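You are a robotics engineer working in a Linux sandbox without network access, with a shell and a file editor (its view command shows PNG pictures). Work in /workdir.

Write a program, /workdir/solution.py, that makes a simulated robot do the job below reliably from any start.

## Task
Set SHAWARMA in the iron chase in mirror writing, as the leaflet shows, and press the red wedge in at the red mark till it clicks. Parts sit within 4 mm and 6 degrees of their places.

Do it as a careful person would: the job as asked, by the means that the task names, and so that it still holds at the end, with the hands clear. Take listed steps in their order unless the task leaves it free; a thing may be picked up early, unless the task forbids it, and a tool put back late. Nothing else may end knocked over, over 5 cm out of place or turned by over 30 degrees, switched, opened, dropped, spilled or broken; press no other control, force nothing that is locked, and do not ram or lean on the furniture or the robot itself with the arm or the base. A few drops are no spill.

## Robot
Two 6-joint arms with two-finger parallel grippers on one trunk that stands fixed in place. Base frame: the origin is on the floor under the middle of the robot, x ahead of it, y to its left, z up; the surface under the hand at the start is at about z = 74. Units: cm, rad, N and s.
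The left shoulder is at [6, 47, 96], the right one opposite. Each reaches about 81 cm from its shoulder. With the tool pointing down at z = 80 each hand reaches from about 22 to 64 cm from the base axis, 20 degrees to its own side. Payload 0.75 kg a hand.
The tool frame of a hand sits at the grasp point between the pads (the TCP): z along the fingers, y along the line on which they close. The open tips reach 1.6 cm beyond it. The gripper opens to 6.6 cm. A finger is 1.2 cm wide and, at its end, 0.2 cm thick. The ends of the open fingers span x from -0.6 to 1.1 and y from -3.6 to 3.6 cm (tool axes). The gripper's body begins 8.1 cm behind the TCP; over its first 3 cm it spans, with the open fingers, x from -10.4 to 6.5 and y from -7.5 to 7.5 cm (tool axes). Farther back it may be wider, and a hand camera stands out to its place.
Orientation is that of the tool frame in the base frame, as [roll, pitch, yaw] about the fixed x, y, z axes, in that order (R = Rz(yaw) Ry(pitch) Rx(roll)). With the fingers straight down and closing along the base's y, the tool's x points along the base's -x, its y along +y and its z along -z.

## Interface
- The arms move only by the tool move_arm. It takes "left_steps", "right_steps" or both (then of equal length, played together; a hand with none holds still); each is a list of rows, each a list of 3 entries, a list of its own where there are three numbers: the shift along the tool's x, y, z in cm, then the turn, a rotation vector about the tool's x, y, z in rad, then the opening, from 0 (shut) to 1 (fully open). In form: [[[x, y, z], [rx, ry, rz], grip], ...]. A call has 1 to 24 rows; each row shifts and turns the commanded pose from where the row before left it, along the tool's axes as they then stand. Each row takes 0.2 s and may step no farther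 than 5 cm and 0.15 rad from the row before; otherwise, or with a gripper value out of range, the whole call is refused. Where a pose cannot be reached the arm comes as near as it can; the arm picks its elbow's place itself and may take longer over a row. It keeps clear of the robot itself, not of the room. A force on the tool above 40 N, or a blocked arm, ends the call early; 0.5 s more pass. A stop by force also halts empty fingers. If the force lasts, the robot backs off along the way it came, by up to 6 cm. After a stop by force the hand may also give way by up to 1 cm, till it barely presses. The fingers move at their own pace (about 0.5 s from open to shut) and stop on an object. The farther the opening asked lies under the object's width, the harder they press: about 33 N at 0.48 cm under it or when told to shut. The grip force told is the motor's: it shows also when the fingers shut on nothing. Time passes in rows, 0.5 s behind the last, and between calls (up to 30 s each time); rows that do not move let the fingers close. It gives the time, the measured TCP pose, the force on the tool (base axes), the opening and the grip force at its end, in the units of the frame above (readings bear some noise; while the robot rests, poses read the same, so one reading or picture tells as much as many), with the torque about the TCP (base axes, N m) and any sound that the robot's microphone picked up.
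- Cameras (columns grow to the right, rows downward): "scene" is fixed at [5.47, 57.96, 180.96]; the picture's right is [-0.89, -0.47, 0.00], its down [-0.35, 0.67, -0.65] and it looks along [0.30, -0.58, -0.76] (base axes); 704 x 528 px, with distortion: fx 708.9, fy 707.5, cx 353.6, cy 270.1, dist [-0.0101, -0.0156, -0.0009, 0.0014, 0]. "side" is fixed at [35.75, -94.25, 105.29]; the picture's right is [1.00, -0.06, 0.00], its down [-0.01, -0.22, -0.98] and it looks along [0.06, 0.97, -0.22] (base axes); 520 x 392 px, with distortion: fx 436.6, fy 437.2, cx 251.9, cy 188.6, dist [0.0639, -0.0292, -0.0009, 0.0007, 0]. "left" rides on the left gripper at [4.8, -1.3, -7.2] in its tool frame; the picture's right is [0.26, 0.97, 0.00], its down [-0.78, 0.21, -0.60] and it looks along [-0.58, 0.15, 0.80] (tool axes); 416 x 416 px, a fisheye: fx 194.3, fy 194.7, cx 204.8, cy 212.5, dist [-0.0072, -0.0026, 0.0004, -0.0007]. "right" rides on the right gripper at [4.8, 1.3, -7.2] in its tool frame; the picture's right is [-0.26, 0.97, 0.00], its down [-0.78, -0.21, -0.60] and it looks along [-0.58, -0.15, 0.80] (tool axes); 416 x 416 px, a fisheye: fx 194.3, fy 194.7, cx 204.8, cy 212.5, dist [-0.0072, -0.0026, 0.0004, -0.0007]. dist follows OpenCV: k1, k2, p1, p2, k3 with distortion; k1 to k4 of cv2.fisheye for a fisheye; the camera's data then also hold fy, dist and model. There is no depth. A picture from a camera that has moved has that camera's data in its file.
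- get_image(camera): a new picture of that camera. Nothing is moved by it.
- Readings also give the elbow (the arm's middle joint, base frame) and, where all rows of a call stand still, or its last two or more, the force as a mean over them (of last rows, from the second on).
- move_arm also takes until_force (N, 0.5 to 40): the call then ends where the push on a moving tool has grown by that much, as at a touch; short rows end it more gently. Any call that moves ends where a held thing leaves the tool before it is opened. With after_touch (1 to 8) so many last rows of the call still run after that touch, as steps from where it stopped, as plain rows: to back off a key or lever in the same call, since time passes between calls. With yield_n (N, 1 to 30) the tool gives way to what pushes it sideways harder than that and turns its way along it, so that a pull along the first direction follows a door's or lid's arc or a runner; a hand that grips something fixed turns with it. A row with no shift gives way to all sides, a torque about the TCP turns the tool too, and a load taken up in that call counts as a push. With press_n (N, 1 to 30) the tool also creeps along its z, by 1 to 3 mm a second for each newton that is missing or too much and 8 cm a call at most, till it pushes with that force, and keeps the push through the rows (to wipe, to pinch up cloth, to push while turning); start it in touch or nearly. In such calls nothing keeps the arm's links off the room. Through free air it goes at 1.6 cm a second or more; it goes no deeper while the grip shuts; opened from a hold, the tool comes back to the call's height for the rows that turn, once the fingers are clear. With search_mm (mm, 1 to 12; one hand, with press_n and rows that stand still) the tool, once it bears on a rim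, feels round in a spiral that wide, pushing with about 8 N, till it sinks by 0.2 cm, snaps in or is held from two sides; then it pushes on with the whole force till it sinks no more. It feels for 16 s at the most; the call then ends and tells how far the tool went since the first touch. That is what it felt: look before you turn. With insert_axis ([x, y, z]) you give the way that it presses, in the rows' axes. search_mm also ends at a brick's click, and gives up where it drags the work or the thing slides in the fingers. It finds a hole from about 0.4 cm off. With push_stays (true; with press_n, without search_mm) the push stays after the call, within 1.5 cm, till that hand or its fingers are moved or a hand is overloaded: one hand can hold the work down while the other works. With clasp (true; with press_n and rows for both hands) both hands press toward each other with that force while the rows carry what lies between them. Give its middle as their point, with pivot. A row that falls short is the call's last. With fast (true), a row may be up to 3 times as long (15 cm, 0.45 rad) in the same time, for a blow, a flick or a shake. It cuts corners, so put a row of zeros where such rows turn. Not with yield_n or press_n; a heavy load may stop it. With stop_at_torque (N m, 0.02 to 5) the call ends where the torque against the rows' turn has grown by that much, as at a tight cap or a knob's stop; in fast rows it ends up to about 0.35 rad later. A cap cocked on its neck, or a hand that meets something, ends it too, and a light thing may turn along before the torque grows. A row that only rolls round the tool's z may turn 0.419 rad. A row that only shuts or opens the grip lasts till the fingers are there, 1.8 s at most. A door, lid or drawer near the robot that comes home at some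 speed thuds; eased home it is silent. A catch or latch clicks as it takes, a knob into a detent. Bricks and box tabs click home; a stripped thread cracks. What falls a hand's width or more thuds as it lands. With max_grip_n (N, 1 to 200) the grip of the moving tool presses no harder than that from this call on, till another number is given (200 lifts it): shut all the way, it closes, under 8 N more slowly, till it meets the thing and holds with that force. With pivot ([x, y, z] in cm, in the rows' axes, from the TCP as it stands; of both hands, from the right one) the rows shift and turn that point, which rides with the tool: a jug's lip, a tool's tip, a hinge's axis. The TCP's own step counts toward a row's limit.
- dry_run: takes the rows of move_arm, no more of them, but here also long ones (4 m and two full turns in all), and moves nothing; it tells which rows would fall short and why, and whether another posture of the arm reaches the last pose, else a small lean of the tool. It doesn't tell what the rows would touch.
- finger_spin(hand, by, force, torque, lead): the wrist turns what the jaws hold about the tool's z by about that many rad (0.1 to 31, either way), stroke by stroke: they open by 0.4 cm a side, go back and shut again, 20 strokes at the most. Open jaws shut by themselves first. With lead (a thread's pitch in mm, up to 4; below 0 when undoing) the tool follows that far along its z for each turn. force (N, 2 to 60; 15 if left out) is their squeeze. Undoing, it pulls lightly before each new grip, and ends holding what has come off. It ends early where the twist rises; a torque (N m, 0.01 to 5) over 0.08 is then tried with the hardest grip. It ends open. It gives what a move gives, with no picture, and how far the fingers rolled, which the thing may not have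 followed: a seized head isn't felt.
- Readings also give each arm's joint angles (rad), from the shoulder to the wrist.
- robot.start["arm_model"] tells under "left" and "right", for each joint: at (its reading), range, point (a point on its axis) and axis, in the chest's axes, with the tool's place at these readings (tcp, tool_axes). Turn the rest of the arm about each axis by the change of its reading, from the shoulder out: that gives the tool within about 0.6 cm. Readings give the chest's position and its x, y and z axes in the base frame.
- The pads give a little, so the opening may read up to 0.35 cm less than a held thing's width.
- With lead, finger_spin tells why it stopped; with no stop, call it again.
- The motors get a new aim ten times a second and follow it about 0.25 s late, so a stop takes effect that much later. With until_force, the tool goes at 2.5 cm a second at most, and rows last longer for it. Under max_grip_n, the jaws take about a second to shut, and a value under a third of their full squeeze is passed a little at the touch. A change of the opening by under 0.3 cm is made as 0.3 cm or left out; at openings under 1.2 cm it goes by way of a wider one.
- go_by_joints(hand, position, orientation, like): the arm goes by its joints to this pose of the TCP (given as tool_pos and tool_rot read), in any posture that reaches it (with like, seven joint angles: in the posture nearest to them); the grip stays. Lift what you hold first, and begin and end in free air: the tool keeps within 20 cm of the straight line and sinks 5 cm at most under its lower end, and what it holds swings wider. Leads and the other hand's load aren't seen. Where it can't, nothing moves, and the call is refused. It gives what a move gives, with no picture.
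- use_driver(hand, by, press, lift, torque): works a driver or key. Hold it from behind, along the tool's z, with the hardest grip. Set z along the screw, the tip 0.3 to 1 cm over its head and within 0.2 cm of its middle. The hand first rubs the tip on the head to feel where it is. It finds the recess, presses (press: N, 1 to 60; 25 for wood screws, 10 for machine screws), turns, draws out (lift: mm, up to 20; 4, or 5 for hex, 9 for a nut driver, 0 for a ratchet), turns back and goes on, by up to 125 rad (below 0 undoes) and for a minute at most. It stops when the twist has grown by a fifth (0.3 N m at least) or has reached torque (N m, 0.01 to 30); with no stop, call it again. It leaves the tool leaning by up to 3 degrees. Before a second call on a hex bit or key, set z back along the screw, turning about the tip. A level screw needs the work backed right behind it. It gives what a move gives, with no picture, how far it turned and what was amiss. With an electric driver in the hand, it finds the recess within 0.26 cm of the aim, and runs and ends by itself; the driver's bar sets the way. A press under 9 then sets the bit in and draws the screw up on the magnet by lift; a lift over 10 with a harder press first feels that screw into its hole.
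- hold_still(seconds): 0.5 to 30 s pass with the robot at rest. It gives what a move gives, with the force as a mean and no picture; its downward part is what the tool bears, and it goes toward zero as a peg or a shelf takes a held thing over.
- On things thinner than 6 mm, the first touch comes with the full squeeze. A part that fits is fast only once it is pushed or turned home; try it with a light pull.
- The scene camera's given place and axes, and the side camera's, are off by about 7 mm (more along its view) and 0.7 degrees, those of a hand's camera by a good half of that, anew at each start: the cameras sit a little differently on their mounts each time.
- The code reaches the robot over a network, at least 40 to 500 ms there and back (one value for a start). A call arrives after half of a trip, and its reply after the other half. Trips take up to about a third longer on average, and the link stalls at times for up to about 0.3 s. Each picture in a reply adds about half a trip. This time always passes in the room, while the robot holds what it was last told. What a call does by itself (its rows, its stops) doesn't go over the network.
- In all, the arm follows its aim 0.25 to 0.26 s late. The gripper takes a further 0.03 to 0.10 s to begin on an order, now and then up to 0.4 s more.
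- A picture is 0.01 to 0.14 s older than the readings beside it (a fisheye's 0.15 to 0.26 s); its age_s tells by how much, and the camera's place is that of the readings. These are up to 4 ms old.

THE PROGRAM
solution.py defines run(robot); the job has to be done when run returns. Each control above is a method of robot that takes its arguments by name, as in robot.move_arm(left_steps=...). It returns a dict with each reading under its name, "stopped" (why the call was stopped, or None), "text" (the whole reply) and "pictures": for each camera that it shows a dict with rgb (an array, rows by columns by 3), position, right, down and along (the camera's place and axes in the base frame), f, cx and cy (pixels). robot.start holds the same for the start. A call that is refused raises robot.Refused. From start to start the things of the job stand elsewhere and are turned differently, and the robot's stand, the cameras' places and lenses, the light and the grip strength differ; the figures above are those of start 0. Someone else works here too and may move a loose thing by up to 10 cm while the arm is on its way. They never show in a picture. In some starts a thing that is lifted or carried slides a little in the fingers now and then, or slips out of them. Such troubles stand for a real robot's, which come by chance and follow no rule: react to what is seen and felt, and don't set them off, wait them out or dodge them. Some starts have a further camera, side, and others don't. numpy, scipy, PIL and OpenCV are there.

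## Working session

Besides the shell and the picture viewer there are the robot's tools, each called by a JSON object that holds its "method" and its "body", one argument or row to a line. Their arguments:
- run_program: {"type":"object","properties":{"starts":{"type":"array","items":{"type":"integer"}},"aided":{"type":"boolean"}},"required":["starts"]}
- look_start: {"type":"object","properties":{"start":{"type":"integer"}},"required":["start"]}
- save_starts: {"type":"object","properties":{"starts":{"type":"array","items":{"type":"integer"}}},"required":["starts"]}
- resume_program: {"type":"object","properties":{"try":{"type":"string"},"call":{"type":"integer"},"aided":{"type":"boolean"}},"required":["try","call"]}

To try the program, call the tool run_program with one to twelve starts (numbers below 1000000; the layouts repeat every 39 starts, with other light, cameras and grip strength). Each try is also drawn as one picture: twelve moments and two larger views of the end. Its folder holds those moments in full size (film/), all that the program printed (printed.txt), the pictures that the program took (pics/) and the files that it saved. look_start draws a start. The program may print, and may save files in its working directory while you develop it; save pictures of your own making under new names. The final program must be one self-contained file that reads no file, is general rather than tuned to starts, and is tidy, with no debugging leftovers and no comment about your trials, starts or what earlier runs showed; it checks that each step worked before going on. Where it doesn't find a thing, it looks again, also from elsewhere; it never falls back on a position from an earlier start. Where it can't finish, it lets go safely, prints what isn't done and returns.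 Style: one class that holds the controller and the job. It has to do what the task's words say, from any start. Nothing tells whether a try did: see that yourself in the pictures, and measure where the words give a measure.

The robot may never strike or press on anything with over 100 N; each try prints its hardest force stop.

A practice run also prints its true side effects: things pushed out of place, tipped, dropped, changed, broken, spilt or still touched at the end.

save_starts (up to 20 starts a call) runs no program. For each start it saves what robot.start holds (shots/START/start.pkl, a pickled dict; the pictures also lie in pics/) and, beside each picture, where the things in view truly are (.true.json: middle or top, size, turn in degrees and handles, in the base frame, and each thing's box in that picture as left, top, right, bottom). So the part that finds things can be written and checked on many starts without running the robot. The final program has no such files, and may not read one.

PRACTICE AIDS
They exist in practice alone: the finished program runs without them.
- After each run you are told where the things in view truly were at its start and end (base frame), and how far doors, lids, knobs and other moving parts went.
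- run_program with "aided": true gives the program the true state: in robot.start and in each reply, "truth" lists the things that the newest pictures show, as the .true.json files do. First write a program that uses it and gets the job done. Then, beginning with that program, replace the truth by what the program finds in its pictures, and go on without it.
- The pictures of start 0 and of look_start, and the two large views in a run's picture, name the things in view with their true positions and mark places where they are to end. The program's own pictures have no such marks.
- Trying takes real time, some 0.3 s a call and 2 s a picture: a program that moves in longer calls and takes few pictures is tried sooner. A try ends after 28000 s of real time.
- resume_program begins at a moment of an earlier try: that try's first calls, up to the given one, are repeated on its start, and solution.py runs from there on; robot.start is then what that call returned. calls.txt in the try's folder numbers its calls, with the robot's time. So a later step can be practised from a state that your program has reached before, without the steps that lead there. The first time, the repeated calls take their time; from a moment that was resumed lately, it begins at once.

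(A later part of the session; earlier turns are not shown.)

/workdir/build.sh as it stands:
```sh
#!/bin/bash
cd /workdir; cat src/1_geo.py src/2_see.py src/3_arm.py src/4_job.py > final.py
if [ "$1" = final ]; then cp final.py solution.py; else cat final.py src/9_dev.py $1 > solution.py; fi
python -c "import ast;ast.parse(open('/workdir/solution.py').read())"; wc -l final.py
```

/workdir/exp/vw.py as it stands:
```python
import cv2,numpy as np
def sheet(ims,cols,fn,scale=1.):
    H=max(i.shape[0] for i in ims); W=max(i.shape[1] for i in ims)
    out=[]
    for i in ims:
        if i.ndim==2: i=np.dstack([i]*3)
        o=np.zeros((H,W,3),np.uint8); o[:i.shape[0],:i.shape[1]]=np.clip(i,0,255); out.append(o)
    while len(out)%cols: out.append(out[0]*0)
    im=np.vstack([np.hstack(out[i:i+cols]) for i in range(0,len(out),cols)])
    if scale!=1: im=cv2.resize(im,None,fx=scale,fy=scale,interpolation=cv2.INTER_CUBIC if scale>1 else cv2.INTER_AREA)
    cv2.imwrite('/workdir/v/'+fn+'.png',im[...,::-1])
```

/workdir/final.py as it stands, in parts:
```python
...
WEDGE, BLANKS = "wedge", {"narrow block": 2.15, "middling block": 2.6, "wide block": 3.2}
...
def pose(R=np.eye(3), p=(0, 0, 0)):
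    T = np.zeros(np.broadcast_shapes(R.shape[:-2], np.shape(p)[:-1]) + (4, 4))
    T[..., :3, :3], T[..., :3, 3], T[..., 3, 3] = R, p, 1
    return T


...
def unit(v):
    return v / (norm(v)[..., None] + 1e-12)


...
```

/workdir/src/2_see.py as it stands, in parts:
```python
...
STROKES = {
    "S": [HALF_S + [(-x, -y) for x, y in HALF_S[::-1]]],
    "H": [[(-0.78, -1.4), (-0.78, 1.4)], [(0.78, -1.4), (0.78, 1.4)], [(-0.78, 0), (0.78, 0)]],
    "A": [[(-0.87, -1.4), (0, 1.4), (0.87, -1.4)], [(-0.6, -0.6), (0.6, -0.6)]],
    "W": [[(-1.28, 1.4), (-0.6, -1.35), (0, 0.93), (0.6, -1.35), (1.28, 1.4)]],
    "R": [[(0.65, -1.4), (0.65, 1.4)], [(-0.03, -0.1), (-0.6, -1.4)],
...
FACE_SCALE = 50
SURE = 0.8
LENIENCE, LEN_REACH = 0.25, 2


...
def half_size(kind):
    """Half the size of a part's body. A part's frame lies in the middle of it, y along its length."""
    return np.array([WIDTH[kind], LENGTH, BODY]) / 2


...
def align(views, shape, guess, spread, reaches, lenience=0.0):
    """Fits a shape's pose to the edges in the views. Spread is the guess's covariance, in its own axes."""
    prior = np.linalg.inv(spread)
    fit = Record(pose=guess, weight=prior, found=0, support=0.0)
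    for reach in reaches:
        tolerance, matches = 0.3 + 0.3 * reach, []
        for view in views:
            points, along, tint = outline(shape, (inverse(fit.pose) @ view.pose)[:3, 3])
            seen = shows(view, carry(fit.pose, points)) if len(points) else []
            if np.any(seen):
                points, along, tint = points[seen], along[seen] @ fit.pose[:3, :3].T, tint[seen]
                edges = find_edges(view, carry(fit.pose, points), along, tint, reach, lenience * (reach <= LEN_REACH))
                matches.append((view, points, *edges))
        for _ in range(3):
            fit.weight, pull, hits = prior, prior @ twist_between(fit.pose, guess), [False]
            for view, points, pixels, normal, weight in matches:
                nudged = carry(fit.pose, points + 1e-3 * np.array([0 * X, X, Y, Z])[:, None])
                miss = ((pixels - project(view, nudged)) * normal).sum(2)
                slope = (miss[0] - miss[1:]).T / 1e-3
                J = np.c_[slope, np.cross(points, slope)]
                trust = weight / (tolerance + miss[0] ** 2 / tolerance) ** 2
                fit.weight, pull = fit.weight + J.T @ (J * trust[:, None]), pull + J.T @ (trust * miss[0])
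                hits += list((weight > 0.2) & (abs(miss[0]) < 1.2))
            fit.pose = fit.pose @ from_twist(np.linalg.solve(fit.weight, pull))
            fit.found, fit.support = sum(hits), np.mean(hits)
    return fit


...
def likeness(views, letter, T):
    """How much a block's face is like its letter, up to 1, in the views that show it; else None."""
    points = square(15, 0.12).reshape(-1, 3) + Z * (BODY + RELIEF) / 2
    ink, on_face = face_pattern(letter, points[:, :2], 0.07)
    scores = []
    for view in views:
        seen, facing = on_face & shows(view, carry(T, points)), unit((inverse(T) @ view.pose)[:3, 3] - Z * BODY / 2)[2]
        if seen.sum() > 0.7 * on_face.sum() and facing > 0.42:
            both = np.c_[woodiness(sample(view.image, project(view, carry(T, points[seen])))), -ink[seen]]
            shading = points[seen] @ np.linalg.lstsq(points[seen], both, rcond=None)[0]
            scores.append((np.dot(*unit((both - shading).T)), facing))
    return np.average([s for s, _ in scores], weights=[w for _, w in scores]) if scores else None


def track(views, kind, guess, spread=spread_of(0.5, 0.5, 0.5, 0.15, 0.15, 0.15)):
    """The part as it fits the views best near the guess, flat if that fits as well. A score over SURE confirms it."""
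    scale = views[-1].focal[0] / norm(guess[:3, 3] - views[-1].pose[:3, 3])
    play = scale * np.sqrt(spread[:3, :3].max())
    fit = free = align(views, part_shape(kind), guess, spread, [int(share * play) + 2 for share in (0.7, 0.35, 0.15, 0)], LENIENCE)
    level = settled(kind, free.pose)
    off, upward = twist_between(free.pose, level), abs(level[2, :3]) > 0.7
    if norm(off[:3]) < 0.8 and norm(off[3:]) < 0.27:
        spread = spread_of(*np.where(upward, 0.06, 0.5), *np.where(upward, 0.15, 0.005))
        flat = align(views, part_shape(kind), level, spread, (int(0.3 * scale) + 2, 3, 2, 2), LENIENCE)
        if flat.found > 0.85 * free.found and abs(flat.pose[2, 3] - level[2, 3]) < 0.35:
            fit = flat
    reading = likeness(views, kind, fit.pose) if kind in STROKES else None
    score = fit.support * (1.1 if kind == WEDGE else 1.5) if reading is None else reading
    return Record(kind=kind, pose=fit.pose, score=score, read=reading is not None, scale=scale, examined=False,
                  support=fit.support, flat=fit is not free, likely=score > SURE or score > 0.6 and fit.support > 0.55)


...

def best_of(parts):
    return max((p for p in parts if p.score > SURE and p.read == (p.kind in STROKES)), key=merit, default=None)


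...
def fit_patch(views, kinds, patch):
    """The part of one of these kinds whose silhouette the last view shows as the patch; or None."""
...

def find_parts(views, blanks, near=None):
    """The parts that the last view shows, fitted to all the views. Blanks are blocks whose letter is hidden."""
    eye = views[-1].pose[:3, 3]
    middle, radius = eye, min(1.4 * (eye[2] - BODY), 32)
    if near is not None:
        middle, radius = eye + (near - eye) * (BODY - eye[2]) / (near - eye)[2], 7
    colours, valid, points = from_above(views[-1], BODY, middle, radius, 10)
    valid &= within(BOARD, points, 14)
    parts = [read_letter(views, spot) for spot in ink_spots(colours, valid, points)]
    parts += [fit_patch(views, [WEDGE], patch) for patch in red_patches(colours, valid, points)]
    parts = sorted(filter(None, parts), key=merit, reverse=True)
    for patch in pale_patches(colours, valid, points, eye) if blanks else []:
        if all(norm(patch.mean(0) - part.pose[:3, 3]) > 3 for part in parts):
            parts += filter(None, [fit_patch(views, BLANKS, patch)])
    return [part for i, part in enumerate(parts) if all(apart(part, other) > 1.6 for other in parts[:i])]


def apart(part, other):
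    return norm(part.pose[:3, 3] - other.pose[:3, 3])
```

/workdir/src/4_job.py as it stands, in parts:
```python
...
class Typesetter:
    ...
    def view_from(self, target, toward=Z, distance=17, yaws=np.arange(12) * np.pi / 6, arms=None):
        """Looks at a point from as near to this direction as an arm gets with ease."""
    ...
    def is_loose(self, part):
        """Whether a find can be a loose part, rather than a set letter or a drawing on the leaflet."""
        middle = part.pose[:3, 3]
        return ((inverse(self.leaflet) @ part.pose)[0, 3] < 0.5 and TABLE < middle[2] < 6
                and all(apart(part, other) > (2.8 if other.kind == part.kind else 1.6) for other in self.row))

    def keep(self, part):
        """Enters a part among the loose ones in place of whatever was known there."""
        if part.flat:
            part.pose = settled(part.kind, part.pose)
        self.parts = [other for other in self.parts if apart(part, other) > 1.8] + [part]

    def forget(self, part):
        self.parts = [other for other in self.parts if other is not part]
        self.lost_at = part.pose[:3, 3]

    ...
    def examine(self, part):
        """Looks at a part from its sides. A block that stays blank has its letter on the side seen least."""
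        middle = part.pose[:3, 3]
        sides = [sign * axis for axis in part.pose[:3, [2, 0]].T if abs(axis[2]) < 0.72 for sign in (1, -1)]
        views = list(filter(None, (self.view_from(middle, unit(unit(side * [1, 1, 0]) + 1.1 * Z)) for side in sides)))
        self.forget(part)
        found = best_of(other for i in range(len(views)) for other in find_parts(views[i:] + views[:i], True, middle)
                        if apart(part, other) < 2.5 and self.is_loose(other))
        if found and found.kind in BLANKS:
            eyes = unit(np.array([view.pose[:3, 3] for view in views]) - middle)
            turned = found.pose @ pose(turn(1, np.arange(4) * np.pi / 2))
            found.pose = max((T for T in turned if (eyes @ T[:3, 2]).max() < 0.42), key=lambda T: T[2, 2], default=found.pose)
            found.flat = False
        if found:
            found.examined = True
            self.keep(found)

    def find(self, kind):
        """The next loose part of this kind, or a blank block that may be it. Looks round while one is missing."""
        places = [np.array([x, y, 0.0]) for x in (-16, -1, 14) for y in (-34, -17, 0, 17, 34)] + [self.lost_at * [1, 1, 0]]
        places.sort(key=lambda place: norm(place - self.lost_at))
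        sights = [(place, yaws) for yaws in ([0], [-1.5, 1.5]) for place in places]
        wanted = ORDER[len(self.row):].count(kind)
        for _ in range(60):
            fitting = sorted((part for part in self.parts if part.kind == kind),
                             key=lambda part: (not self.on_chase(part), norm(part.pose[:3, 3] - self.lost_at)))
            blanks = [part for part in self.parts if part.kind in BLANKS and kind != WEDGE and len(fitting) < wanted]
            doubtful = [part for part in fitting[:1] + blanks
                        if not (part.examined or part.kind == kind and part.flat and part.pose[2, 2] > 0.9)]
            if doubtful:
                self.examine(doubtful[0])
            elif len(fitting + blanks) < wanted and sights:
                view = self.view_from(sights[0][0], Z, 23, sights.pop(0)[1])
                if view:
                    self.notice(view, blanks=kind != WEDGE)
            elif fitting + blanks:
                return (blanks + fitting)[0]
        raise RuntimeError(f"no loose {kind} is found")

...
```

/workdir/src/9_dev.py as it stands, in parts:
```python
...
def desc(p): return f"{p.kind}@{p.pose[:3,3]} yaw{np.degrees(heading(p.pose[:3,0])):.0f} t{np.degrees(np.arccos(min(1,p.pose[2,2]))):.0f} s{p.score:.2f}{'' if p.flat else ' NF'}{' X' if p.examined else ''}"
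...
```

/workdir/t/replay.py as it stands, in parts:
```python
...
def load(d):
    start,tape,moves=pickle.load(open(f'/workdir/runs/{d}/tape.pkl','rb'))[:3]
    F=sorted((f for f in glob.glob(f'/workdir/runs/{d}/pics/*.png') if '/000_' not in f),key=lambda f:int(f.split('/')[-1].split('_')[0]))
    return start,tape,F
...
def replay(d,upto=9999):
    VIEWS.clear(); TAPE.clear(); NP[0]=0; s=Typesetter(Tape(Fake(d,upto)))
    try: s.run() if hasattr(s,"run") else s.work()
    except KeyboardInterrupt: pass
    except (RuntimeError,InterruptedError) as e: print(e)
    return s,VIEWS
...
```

View /workdir/v/s.png

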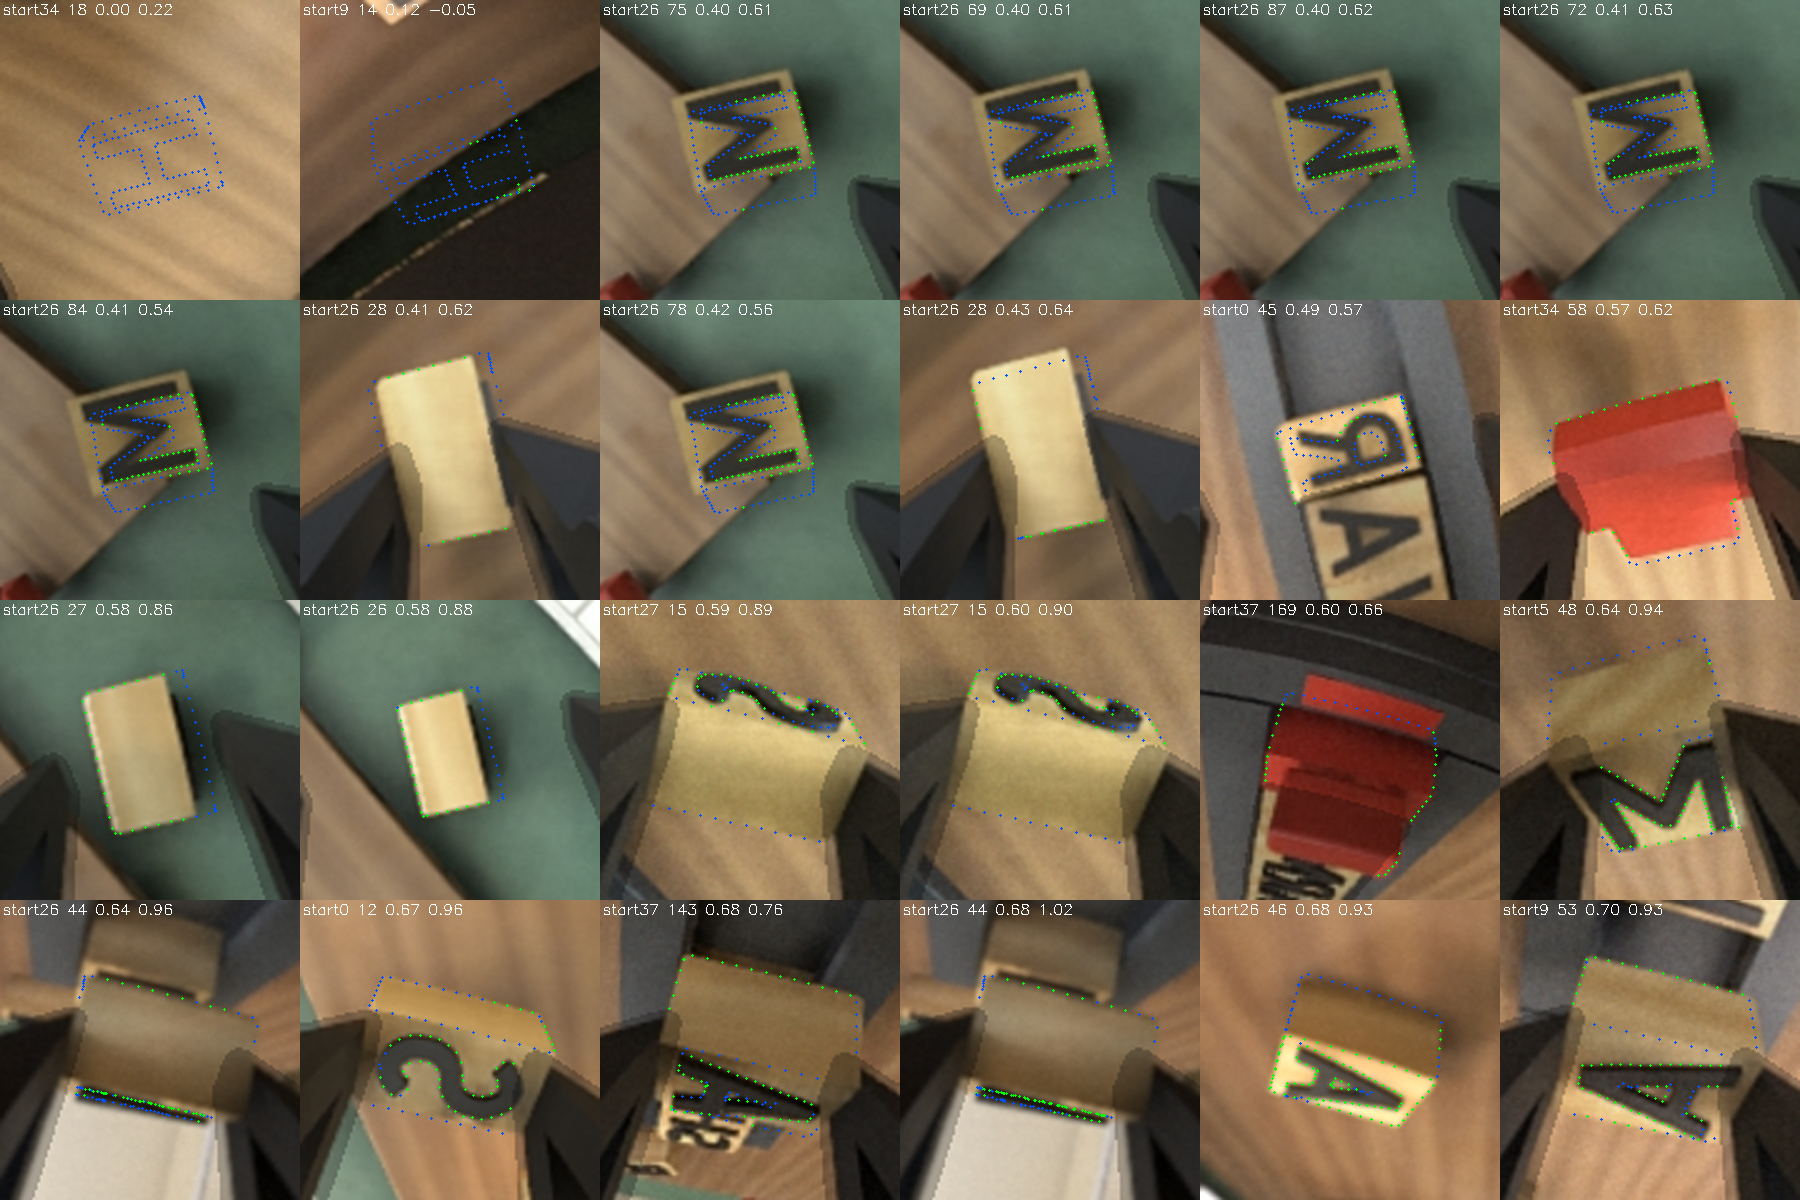

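```bash
cd /workdir && python - <<'E'
s=open('src/2_see.py').read()
s=s.replace("LENIENCE, LEN_REACH = 0.25, 2\n","").replace("SURE = 0.8\n","SURE, LENIENCE = 0.8, 0.2\n").replace("reach <= LEN_REACH","reach <= 4")
old=s[s.index("    score = fit.support * (1.1 if kind == WEDGE"):s.index("def best_of")]
s=s.replace(old,'''    score = 1.12 * fit.support if reading is None else reading
    return Record(kind=kind, pose=fit.pose, score=score, support=fit.support, read=reading is not None, scale=scale,
                  flat=fit is not free, likely=score > SURE or score > 0.6 and fit.support > 0.53, examined=False)


def merit(part):
    return part.score + 0.3 * part.support + 0.03 * part.flat - (part.kind in BLANKS)


''')
s=s.replace('''def find_parts(views, blanks, near=None):''','''def ways_to_be(block, kind):
    """The poses in which a block of this kind would fill the same room as this block."""
    turns = Rotation.create_group("O").as_matrix()
    return block.pose @ pose(turns[abs(abs(turns) @ half_size(kind) - half_size(block.kind)).max(1) < 0.21])


def read_block(views, block):
    """A blank block as the letter that one of its faces shows, however dimly, or else as it is."""
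    return best_of(track(views, letter, T) for letter in STROKES for T in ways_to_be(block, letter)
                   if (likeness(views, letter, T) or 0) > 0.25) or block


def find_parts(views, blanks, near=None):''')
s=s.replace('''            parts += filter(None, [fit_patch(views, BLANKS, patch)])''','''            parts += [read_block(views, block) for block in [fit_patch(views, BLANKS, patch)] if block]''')
s=s.replace('''def apart(part, other):''','''def identify(views, part):
    """What these views show where the part was; or None. A block that stays blank has its letter on a side not seen."""
    again = track(views, part.kind, part.pose)
    finds = [read_block(views, again) if part.kind in BLANKS else again]
    for i in range(len(views)):
        finds += find_parts(views[i:] + views[:i], True, part.pose[:3, 3])
    found = best_of(other for other in finds if apart(part, other) < 2.5)
    if found and found.kind in BLANKS:
        eyes = unit(np.array([view.pose[:3, 3] for view in views]) - found.pose[:3, 3])
        unseen = [T for T in ways_to_be(found, found.kind) if (eyes @ T[:3, 2]).max() < LEGIBLE + 0.1]
        found.pose = max(unseen, key=lambda T: T[2, 2], default=found.pose)
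    return found


def apart(part, other):''')
s=s.replace("facing > 0.42","facing > LEGIBLE").replace("SURE, LENIENCE = 0.8, 0.2\n","SURE, LEGIBLE, LENIENCE = 0.8, 0.42, 0.2\n")
open('src/2_see.py','w').write(s)

s=open('src/4_job.py').read()
old=s[s.index('        """Looks at a part from its sides.'):s.index("    def find(self, kind):")]
s=s.replace(old,'''        """Looks at a part from its sides, to be sure of its letter and its pose."""
        middle = part.pose[:3, 3]
        sides = [sign * axis for axis in part.pose[:3, [2, 0]].T if abs(axis[2]) < 0.72 for sign in (1, -1)]
        views = list(filter(None, (self.view_from(middle, unit(unit(side * [1, 1, 0]) + 1.1 * Z)) for side in sides)))
        self.forget(part)
        found = views and identify(views, part)
        if found and self.is_loose(found):
            found.examined = True
            self.keep(found)

''')
open('src/4_job.py','w').write(s)
E
./build.sh; cat > t/b3.py <<'E'
exec(open('t/replay.py').read())
import time
for f in sorted(glob.glob('t/views_*.pkl')):
  V,EX=pickle.load(open(f,'rb'))
  for p,a,b in EX:
    t0=time.time(); r=(lambda:identify(V[a:b],p))(); print(f[8:-4],b-1,b-a,desc(p),'->',r and desc(r)+' %.2f'%r.support,'%.1fs'%(time.time()-t0))
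E
python t/b3.py; python - <<'E'
import json,glob
for t in json.load(open(glob.glob('/workdir/shots/0/pics/*scene.true.json')[0])): print(t if not isinstance(t,dict) else {k:v for k,v in t.items() if k!='box'})
E
```

```text
1354 final.py
015_start0 51 2 A@[  6.06 -32.83   0.5 ] yaw-13 t24 s0.88 NF -> A@[  6.04 -32.79   0.61] yaw-11 t24 s0.95 NF 0.91 0.5s
015_start0 81 2 wedge@[  2.01 -26.62   0.93] yaw-38 t4 s0.88 NF -> wedge@[  1.94 -26.79   1.04] yaw-36 t0 s0.86 0.77 0.8s
015_start26 20 2 middling block@[ 16.96 -11.31   0.1 ] yaw59 t90 s1.15 -> middling block@[ 16.82 -11.18   0.3 ] yaw-40 t90 s0.88 0.78 1.1s
015_start26 25 2 wide block@[ 16.82 -11.28   0.43] yaw-129 t84 s1.16 NF -> narrow block@[ 16.87 -11.11   0.33] yaw-31 t92 s1.03 NF 0.92 1.2s
015_start26 32 2 middling block@[-10.15 -13.93   1.3 ] yaw-49 t90 s0.94 -> A@[-10.19 -13.91   1.29] yaw61 t90 s0.94 0.79 0.6s
015_start26 37 2 narrow block@[-10.02 -14.     1.08] yaw62 t0 s0.88 -> A@[-10.17 -13.91   1.31] yaw49 t90 s0.92 0.83 1.0s
015_start26 41 2 middling block@[-10.1  -13.95   1.3 ] yaw-116 t90 s0.90 -> A@[-10.15 -13.91   1.33] yaw38 t90 s0.91 0.83 1.1s
015_start26 68 2 M@[ 14.97 -29.02   0.49] yaw59 t24 s0.93 NF -> M@[ 14.85 -29.14   0.9 ] yaw62 t28 s0.90 NF 0.87 0.5s
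015_start26 71 2 M@[ 14.95 -29.14   0.76] yaw60 t18 s0.97 NF -> M@[ 14.89 -29.11   0.86] yaw62 t28 s0.90 NF 0.87 0.5s
015_start26 74 2 M@[ 14.99 -29.17   0.83] yaw60 t18 s0.96 NF -> M@[ 14.84 -29.1    0.95] yaw62 t28 s0.90 NF 0.83 0.6s
015_start26 77 2 M@[ 14.99 -29.16   0.87] yaw60 t18 s0.97 NF -> M@[ 14.87 -29.1    0.9 ] yaw62 t27 s0.90 NF 0.88 0.5s
015_start26 80 2 M@[ 15.02 -29.2    0.93] yaw62 t21 s0.97 NF -> M@[ 14.88 -29.12   0.9 ] yaw62 t27 s0.91 NF 0.89 0.5s
015_start26 83 2 M@[ 14.84 -29.14   0.78] yaw61 t27 s0.93 NF -> M@[ 14.89 -29.08   0.99] yaw62 t28 s0.90 NF 0.87 0.5s
015_start26 86 2 M@[ 15.01 -29.19   0.91] yaw61 t19 s0.97 NF -> M@[ 14.85 -29.09   0.93] yaw62 t27 s0.90 NF 0.85 0.5s
015_start26 89 2 M@[ 15.   -29.22   0.95] yaw62 t21 s0.97 NF -> M@[ 14.87 -29.09   0.89] yaw62 t27 s0.90 NF 0.90 0.5s
015_start26 95 2 M@[-12.35 -10.12   1.17] yaw149 t2 s0.97 NF -> M@[-12.41 -10.12   1.07] yaw149 t0 s0.93 0.88 0.4s
015_start26 119 2 wedge@[-0.03 10.51  2.02] yaw-90 t10 s1.03 NF -> None 0.6s
015_start27 12 2 middling block@[-14.22  34.11  -0.54] yaw144 t112 s0.92 NF -> S@[-13.8   33.88  -0.25] yaw-39 t90 s0.90 0.93 1.2s
015_start27 20 2 S@[-11.69   4.42   1.31] yaw-145 t44 s0.83 NF -> S@[-10.03   6.     0.98] yaw54 t90 s0.95 0.77 0.3s
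015_start27 52 2 narrow block@[ -3.11 -34.76  -0.12] yaw-94 t90 s1.21 -> R@[ -3.11 -34.69  -0.04] yaw102 t90 s0.84 0.93 1.3s
015_start27 61 4 middling block@[-11.76  -7.92   1.11] yaw179 t90 s0.91 NF -> narrow block@[-11.91  -7.94   1.22] yaw-90 t180 s1.03 0.92 1.7s
015_start27 64 2 narrow block@[-11.9   -7.98   1.08] yaw14 t90 s0.83 -> narrow block@[-11.91  -7.89   1.21] yaw90 t180 s0.95 0.85 0.4s
015_start27 70 4 middling block@[-11.8   -7.81   1.64] yaw-1 t87 s0.90 NF -> narrow block@[-11.92  -7.96   1.22] yaw-90 t180 s1.02 0.91 1.8s
015_start27 74 2 middling block@[-12.17  -6.91   2.22] yaw91 t103 s0.84 NF -> narrow block@[-11.92  -7.93   1.21] yaw148 t90 s1.03 0.92 0.7s
015_start27 85 4 narrow block@[ 12.54 -30.25   1.62] yaw179 t81 s1.04 NF -> None 2.2s
015_start27 93 4 middling block@[-11.76  -8.08   1.1 ] yaw-178 t93 s0.91 NF -> narrow block@[-11.9   -7.96   1.23] yaw-90 t180 s0.97 0.87 1.8s
015_start27 96 2 narrow block@[-11.88  -7.99   1.08] yaw-26 t90 s0.86 -> narrow block@[-11.9   -7.92   1.24] yaw90 t180 s0.97 0.87 0.4s
015_start27 111 4 wide block@[ 12.38 -30.11   2.02] yaw-0 t94 s1.01 NF -> None 2.1s
015_start34 28 2 W@[ 0.06 32.71  0.49] yaw-9 t25 s0.91 NF -> W@[ 0.15 32.69  0.52] yaw-9 t26 s0.95 NF 0.82 0.7s
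015_start34 55 2 wedge@[17.44 -3.16 -0.39] yaw11 t72 s1.00 NF -> wedge@[17.23 -3.21 -0.2 ] yaw1 t70 s0.98 NF 0.87 0.9s
015_start34 61 2 wedge@[-15.91   7.79   0.8 ] yaw-84 t90 s0.62 -> wedge@[-15.95   7.79   0.78] yaw122 t90 s1.00 0.89 1.1s
015_start37 19 2 middling block@[-10.9   33.68  -0.11] yaw111 t49 s1.12 NF -> S@[-10.81  33.35  -0.22] yaw-89 t90 s0.93 0.92 0.5s
015_start37 159 2 wedge@[  8.44 -33.52  -0.4 ] yaw108 t90 s0.96 -> wedge@[  8.39 -33.37  -0.32] yaw67 t90 s1.02 0.91 0.7s
015_start37 165 2 wedge@[-13.91  -7.85   0.41] yaw-158 t94 s1.00 NF -> wedge@[-14.01  -8.09   0.84] yaw49 t90 s1.05 0.94 1.1s
015_start9 18 4 H@[-14.36   4.93   1.27] yaw5 t47 s0.97 NF -> H@[-13.67   4.35   1.11] yaw174 t0 s0.95 0.79 1.7s
time_s
things
```

```bash
cd /workdir && python - <<'E'
import json,glob
for t in json.load(open(glob.glob('/workdir/shots/0/pics/*scene.true.json')[0]))['things']: print({k:v for k,v in t.items() if k!='box'})
E
cat t/c2.py; cat runs/015_start9/printed.txt; ls runs/015_start9
```

```text
{'name': 'letter s block', 'centre': [41.9, 17.4, 76.3], 'size': [2.0, 3.6, 2.3], 'yaw': -65.0, 'tilt': 0, 'foot_top_z': [75.2, 77.5]}
{'name': 'letter h block', 'centre': [35.2, -21.3, 76.3], 'size': [2.4, 3.6, 2.3], 'yaw': 10.0, 'tilt': 0, 'foot_top_z': [75.2, 77.5]}
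{'name': 'letter a block', 'centre': [59.6, -40.7, 75.8], 'size': [2.6, 3.6, 2.3], 'yaw': -12.0, 'tilt': 25, 'foot_top_z': [74.0, 77.6]}
{'name': 'letter w block', 'centre': [62.8, -12.5, 76.3], 'size': [3.4, 3.6, 2.3], 'yaw': 0.0, 'tilt': 0, 'foot_top_z': [75.2, 77.5]}
{'name': 'letter a block', 'centre': [39.9, -2.6, 76.3], 'size': [2.6, 3.6, 2.3], 'yaw': -97.0, 'tilt': 0, 'foot_top_z': [75.2, 77.5]}
{'name': 'letter r block', 'centre': [50.5, -41.1, 75.1], 'size': [2.2, 3.6, 2.3], 'yaw': -126.0, 'tilt': 0, 'foot_top_z': [74.0, 76.3]}
{'name': 'letter m block', 'centre': [36.0, -31.5, 76.3], 'size': [3.0, 3.6, 2.3], 'yaw': 55.0, 'tilt': 0, 'foot_top_z': [75.2, 77.5]}
{'name': 'letter a block', 'centre': [46.3, 5.9, 76.3], 'size': [2.6, 3.6, 2.3], 'yaw': -34.0, 'tilt': 0, 'foot_top_z': [75.2, 77.5]}
{'name': 'red wedge', 'centre': [55.4, -34.7, 77.1], 'size': [1.6, 3.6, 3.8], 'yaw': 142.0, 'tilt': 0, 'foot_top_z': [75.2, 79.0]}
{'name': 'letter e block', 'centre': [40.5, -8.0, 76.3], 'size': [1.8, 3.6, 2.3], 'yaw': -85.0, 'tilt': 0, 'foot_top_z': [75.2, 77.5]}
{'name': 'type kit board', 'centre': [50.5, -8.0, 74.6], 'size': [62.0, 34.0, 1.2], 'yaw': -90.0, 'tilt': 0, 'foot_top_z': [74.0, 75.2]}
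{'name': 'iron chase', 'centre': [53.5, -8.0, 76.3], 'size': [26.3, 7.6, 2.3], 'yaw': -90.0, 'tilt': 0, 'foot_top_z': [75.2, 77.5]}
{'name': 'letter n block', 'centre': [58.0, 18.0, 76.3], 'size': [2.8, 3.6, 2.3], 'yaw': -97.0, 'tilt': 0, 'foot_top_z': [75.2, 77.5]}
import pickle,time,sys
exec(open('src/1_geo.py').read()); exec(open('src/2_see.py').read()); exec(open('exp/vw.py').read())
np.set_printoptions(precision=3,suppress=True,linewidth=200)
VV=[v for v in pickle.load(open('t/views.pkl','rb')) if (v.s,v.h) not in((27,'left'),(0,'right'))]
res=[];bad=[];t0=time.time();n=0;ns=0
def crop(v,p,txt):
    u,w=project(v,p).astype(int); im=np.pad(v.image,((40,40),(40,40),(0,0)))[w:w+80,u:u+80]; im=cv2.resize(im,(200,200),interpolation=cv2.INTER_CUBIC).clip(0,255).astype(np.uint8)
    cv2.putText(im,txt,(2,14),0,.45,(255,255,255),1); bad.append(im)
for v in VV[::2]:
    v.image=np.float32(v.image); v.clear=np.float32(v.clear); n+=1
    K={9:(38.5,-3),27:(43.5,2),37:(48.5,-3),38:(43.5,-8),0:(53.5,-8),34:(43.5,-8)}[v.s]; K=np.array([*K,75.2])
    eye=v.pose[:3,3]; h=eye[2]-2
    c,val,pts=from_above(v,2,eye,min(1.5*h,32),10); val&=within(BOARD,pts,9)
    sp=ink_spots(c,val,pts); ns+=len(sp)
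    D=find_parts([v],True)
    tr=[t for t in v.truth if 'block' in t['name'] or 'wedge' in t['name']]
    for t in tr:
        p=np.array(t['centre'])-K; L=t['name'][7].upper() if 'block' in t['name'] else WEDGE; m=[d for d in D if norm(d.pose[:3,3]-p)<2]
        for d in m: d.used=1
        good=norm((p-eye)[:2])<1.1*h and shows(v,p+corners([[-2,-2,0],[2,2,1.2]])).all()
        if m:
            d=m[0]; e=d.pose[:3,3]+d.pose[:3,2]*(.825 if L==WEDGE else .075)-p; tilt=np.degrees(np.arccos(d.pose[2,2])); ye=(np.degrees(heading(d.pose[:3,0]))-t['yaw']+90)%180-90 if L in ('S','H','N',WEDGE) else (np.degrees(heading(d.pose[:3,0]))-t['yaw']+180)%360-180
            if t['tilt']: ye=0
            if d.kind!=L or abs(tilt-t['tilt'])>8 or abs(ye)>5: crop(v,p,f'{L[:2]}>{d.kind[:2]} {d.score:.2f} t{tilt:.0f}/{t["tilt"]} y{ye:.0f}')
            else: res.append([*e,tilt-t['tilt'],ye,d.score,norm(p-eye),t['tilt']])
        elif good: crop(v,p,f'miss {L} t{t["tilt"]} '+str(min(norm(unit(s-eye)-unit(p+Z-eye))*norm(p-eye) for s in sp+[Z*99]).round(1)))
    for d in D:
        if not hasattr(d,'used'): crop(v,d.pose[:3,3],f'false {d.kind} {d.score:.2f} z{d.pose[2,3]:.1f}')
    v.image=v.clear=0
res=np.array(res); print(n,ns,len(res),len(bad),(time.time()-t0)/n)
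for k in (res[:,6]<17,res[:,6]>=17,res[:,7]>0): print(k.sum(),np.percentile(res[k],[0,5,50,95,100],axis=0))
sheet(bad[:54],9,'s')
While setting the H: the H is not where it was
SHAWARMA is set and the wedge has clicked home.
calls.txt
film
film.png
log.txt
pics
printed.txt
solution.py
tape.pkl
```

```bash
cd /workdir && python t/c2.py
```

```text
155 512 305 60 0.4603936687592537
84 [[-0.119 -0.147 -0.076 -2.458 -1.041  0.908 10.478  0.   ]
 [-0.066 -0.051  0.001  0.023 -0.539  0.92  12.577  0.   ]
 [-0.008  0.015  0.071  0.229 -0.028  0.968 14.844  0.   ]
 [ 0.06   0.073  0.122  0.46   0.625  1.064 16.81   0.   ]
 [ 0.089  0.093  0.17   5.427  0.999  1.103 16.962 90.   ]]
221 [[-0.15  -0.276 -0.145 -1.016 -2.043  0.803 17.04   0.   ]
 [-0.072 -0.123 -0.002  0.027 -1.191  0.848 17.458  0.   ]
 [ 0.006 -0.006  0.054  0.131 -0.001  0.944 22.323  0.   ]
 [ 0.103  0.058  0.105  0.302  0.991  0.992 32.571  0.   ]
 [ 0.225  0.111  0.185  6.101  2.025  1.103 39.523 90.   ]]
9 [[-0.014 -0.147 -0.076 -2.458  0.     0.849 14.073 26.   ]
 [-0.003 -0.143 -0.055 -1.881  0.     0.869 14.111 26.   ]
 [ 0.048 -0.04  -0.004 -0.006  0.     0.958 21.035 68.   ]
 [ 0.123  0.053  0.138  0.785  0.     1.103 34.947 90.   ]
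 [ 0.137  0.057  0.185  1.043  0.     1.103 35.48  90.   ]]
```

View /workdir/v/s.png

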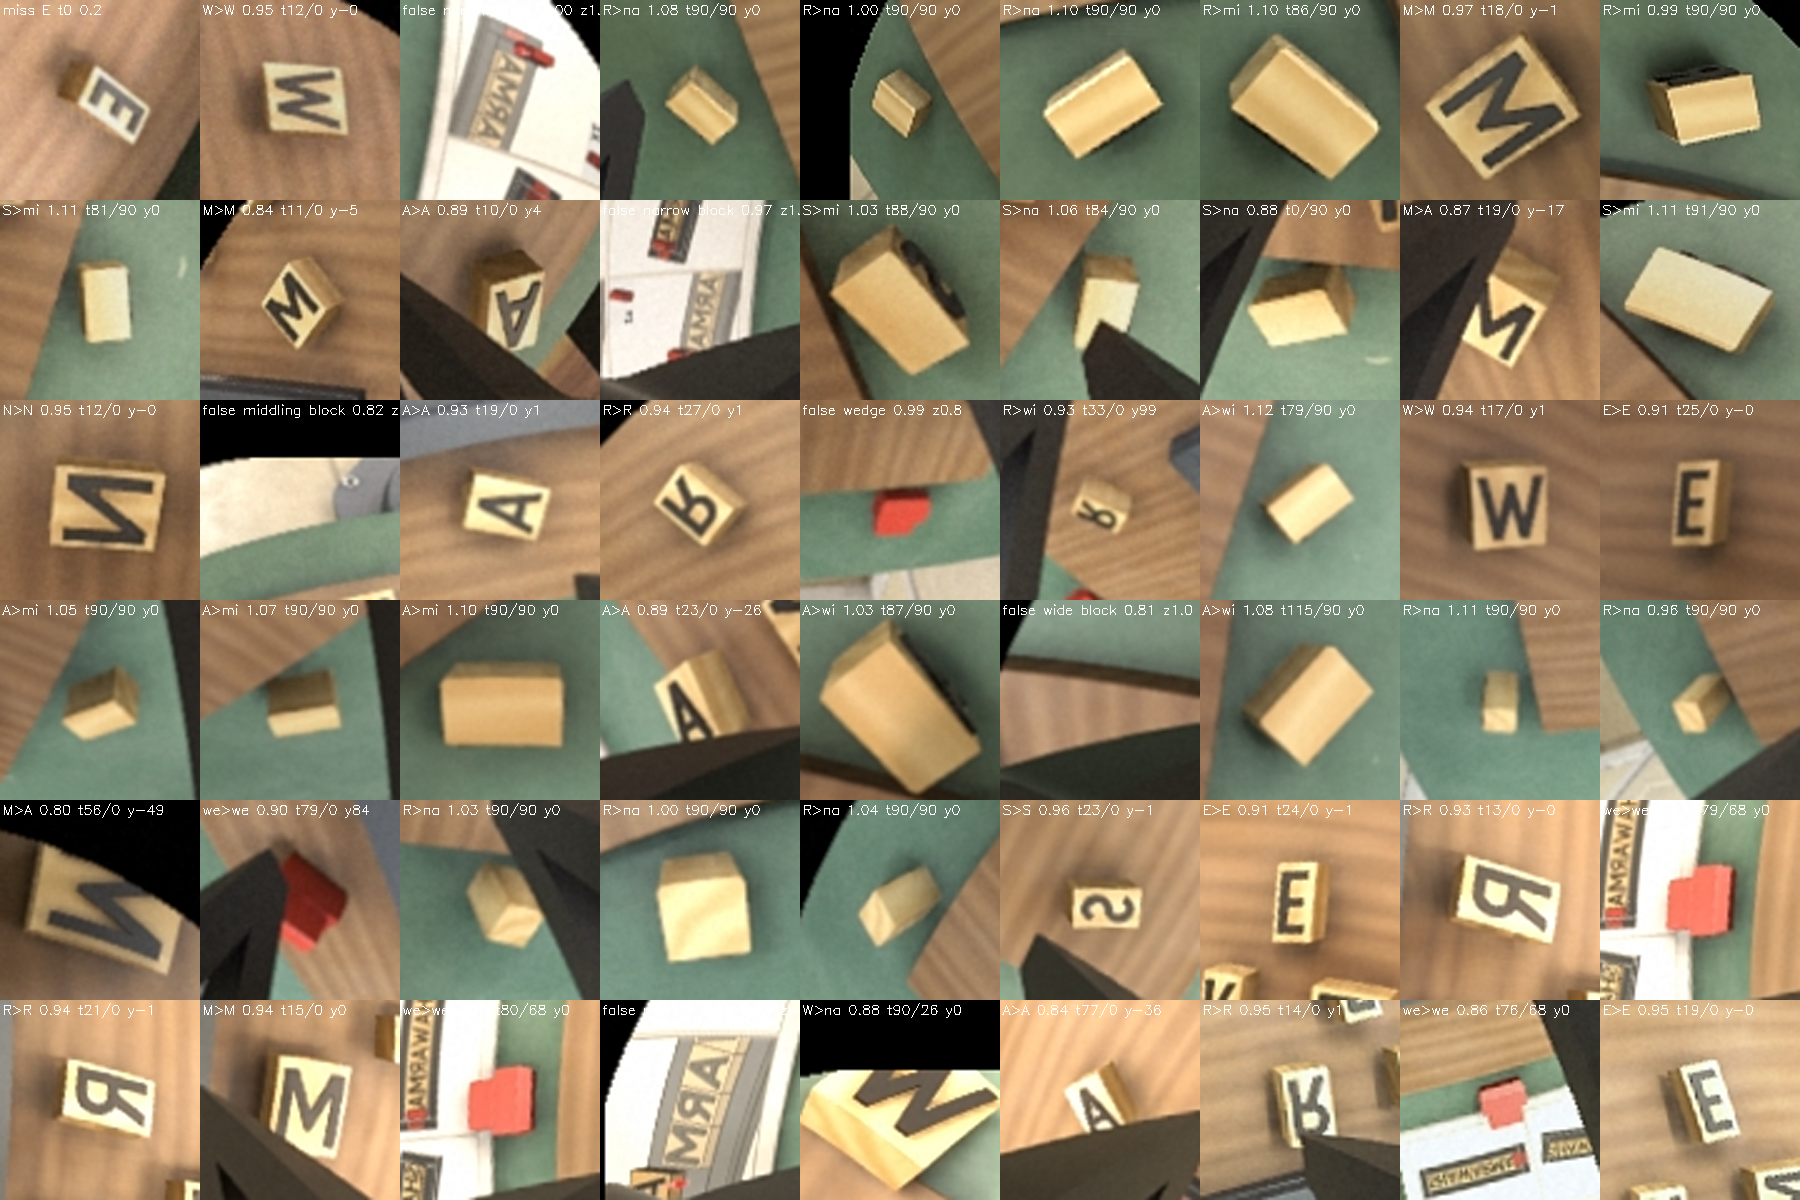

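```bash
cd /workdir && sed -i 's/part.score + 0.3 \* part.support + 0.03 \* part.flat/part.score + 0.5 * min(part.support, 0.75) + 0.04 * part.flat/' src/2_see.py && ./build.sh && (python t/b3.py > /tmp/b3.txt &  python t/c2.py | head -1; wait; cut -d' ' -f1,2 --complement /tmp/b3.txt | sed 's/.*->//' | paste - - )
```

```text
1354 final.py
155 512 315 50 0.7414286382736698
 A@[  6.05 -32.79   0.61] yaw-11 t24 s0.95 NF 0.91 2.6s	 wedge@[  1.94 -26.79   1.04] yaw-36 t0 s0.86 0.77 1.0s
 middling block@[ 16.82 -11.18   0.3 ] yaw-40 t90 s0.88 0.78 1.9s	 narrow block@[ 16.87 -11.11   0.33] yaw-31 t92 s1.03 NF 0.92 2.2s
 A@[-10.19 -13.91   1.29] yaw61 t90 s0.94 0.79 1.6s	 A@[-10.17 -13.91   1.31] yaw49 t90 s0.92 0.83 2.2s
 A@[-10.15 -13.91   1.33] yaw38 t90 s0.91 0.83 2.6s	 M@[ 14.85 -29.14   0.9 ] yaw62 t28 s0.90 NF 0.87 0.9s
 M@[ 14.89 -29.11   0.86] yaw62 t28 s0.90 NF 0.87 2.6s	 M@[ 14.84 -29.1    0.95] yaw62 t28 s0.90 NF 0.83 2.4s
 M@[ 14.87 -29.1    0.9 ] yaw62 t27 s0.90 NF 0.88 1.5s	 M@[ 14.88 -29.12   0.9 ] yaw62 t27 s0.91 NF 0.89 1.5s
 M@[ 14.89 -29.08   0.99] yaw62 t28 s0.90 NF 0.87 0.9s	 M@[ 14.85 -29.09   0.93] yaw62 t27 s0.90 NF 0.85 1.4s
 M@[ 14.87 -29.09   0.89] yaw62 t27 s0.90 NF 0.90 0.7s	 M@[-12.41 -10.12   1.07] yaw149 t0 s0.93 0.88 0.8s
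 None 1.8s	 S@[-13.8   33.88  -0.25] yaw-39 t90 s0.90 0.93 1.3s
 S@[-10.03   6.     0.98] yaw54 t90 s0.95 0.77 0.7s	 R@[ -3.11 -34.69  -0.04] yaw102 t90 s0.84 0.93 1.9s
 narrow block@[-11.91  -7.94   1.22] yaw-90 t180 s1.03 0.92 3.0s	 narrow block@[-11.91  -7.89   1.21] yaw90 t180 s0.95 0.85 0.6s
 narrow block@[-11.92  -7.96   1.22] yaw-90 t180 s1.02 0.91 2.0s	 narrow block@[-11.92  -7.93   1.21] yaw148 t90 s1.03 0.92 1.0s
 None 3.1s	 narrow block@[-11.9   -7.96   1.23] yaw-90 t180 s0.97 0.87 4.1s
 narrow block@[-11.9   -7.92   1.24] yaw90 t180 s0.97 0.87 1.1s	 None 3.1s
 W@[ 0.15 32.69  0.52] yaw-9 t26 s0.95 NF 0.82 1.4s	 wedge@[17.23 -3.21 -0.2 ] yaw1 t70 s0.98 NF 0.87 1.6s
 wedge@[-15.95   7.79   0.78] yaw122 t90 s1.00 0.89 1.7s	 S@[-10.81  33.35  -0.22] yaw-89 t90 s0.93 0.92 5.2s
 wedge@[  8.39 -33.37  -0.32] yaw67 t90 s1.02 0.91 1.1s	 wedge@[-14.01  -8.09   0.84] yaw49 t90 s1.05 0.94 1.5s
 H@[-13.67   4.35   1.11] yaw174 t0 s0.95 0.79 5.5s	
```

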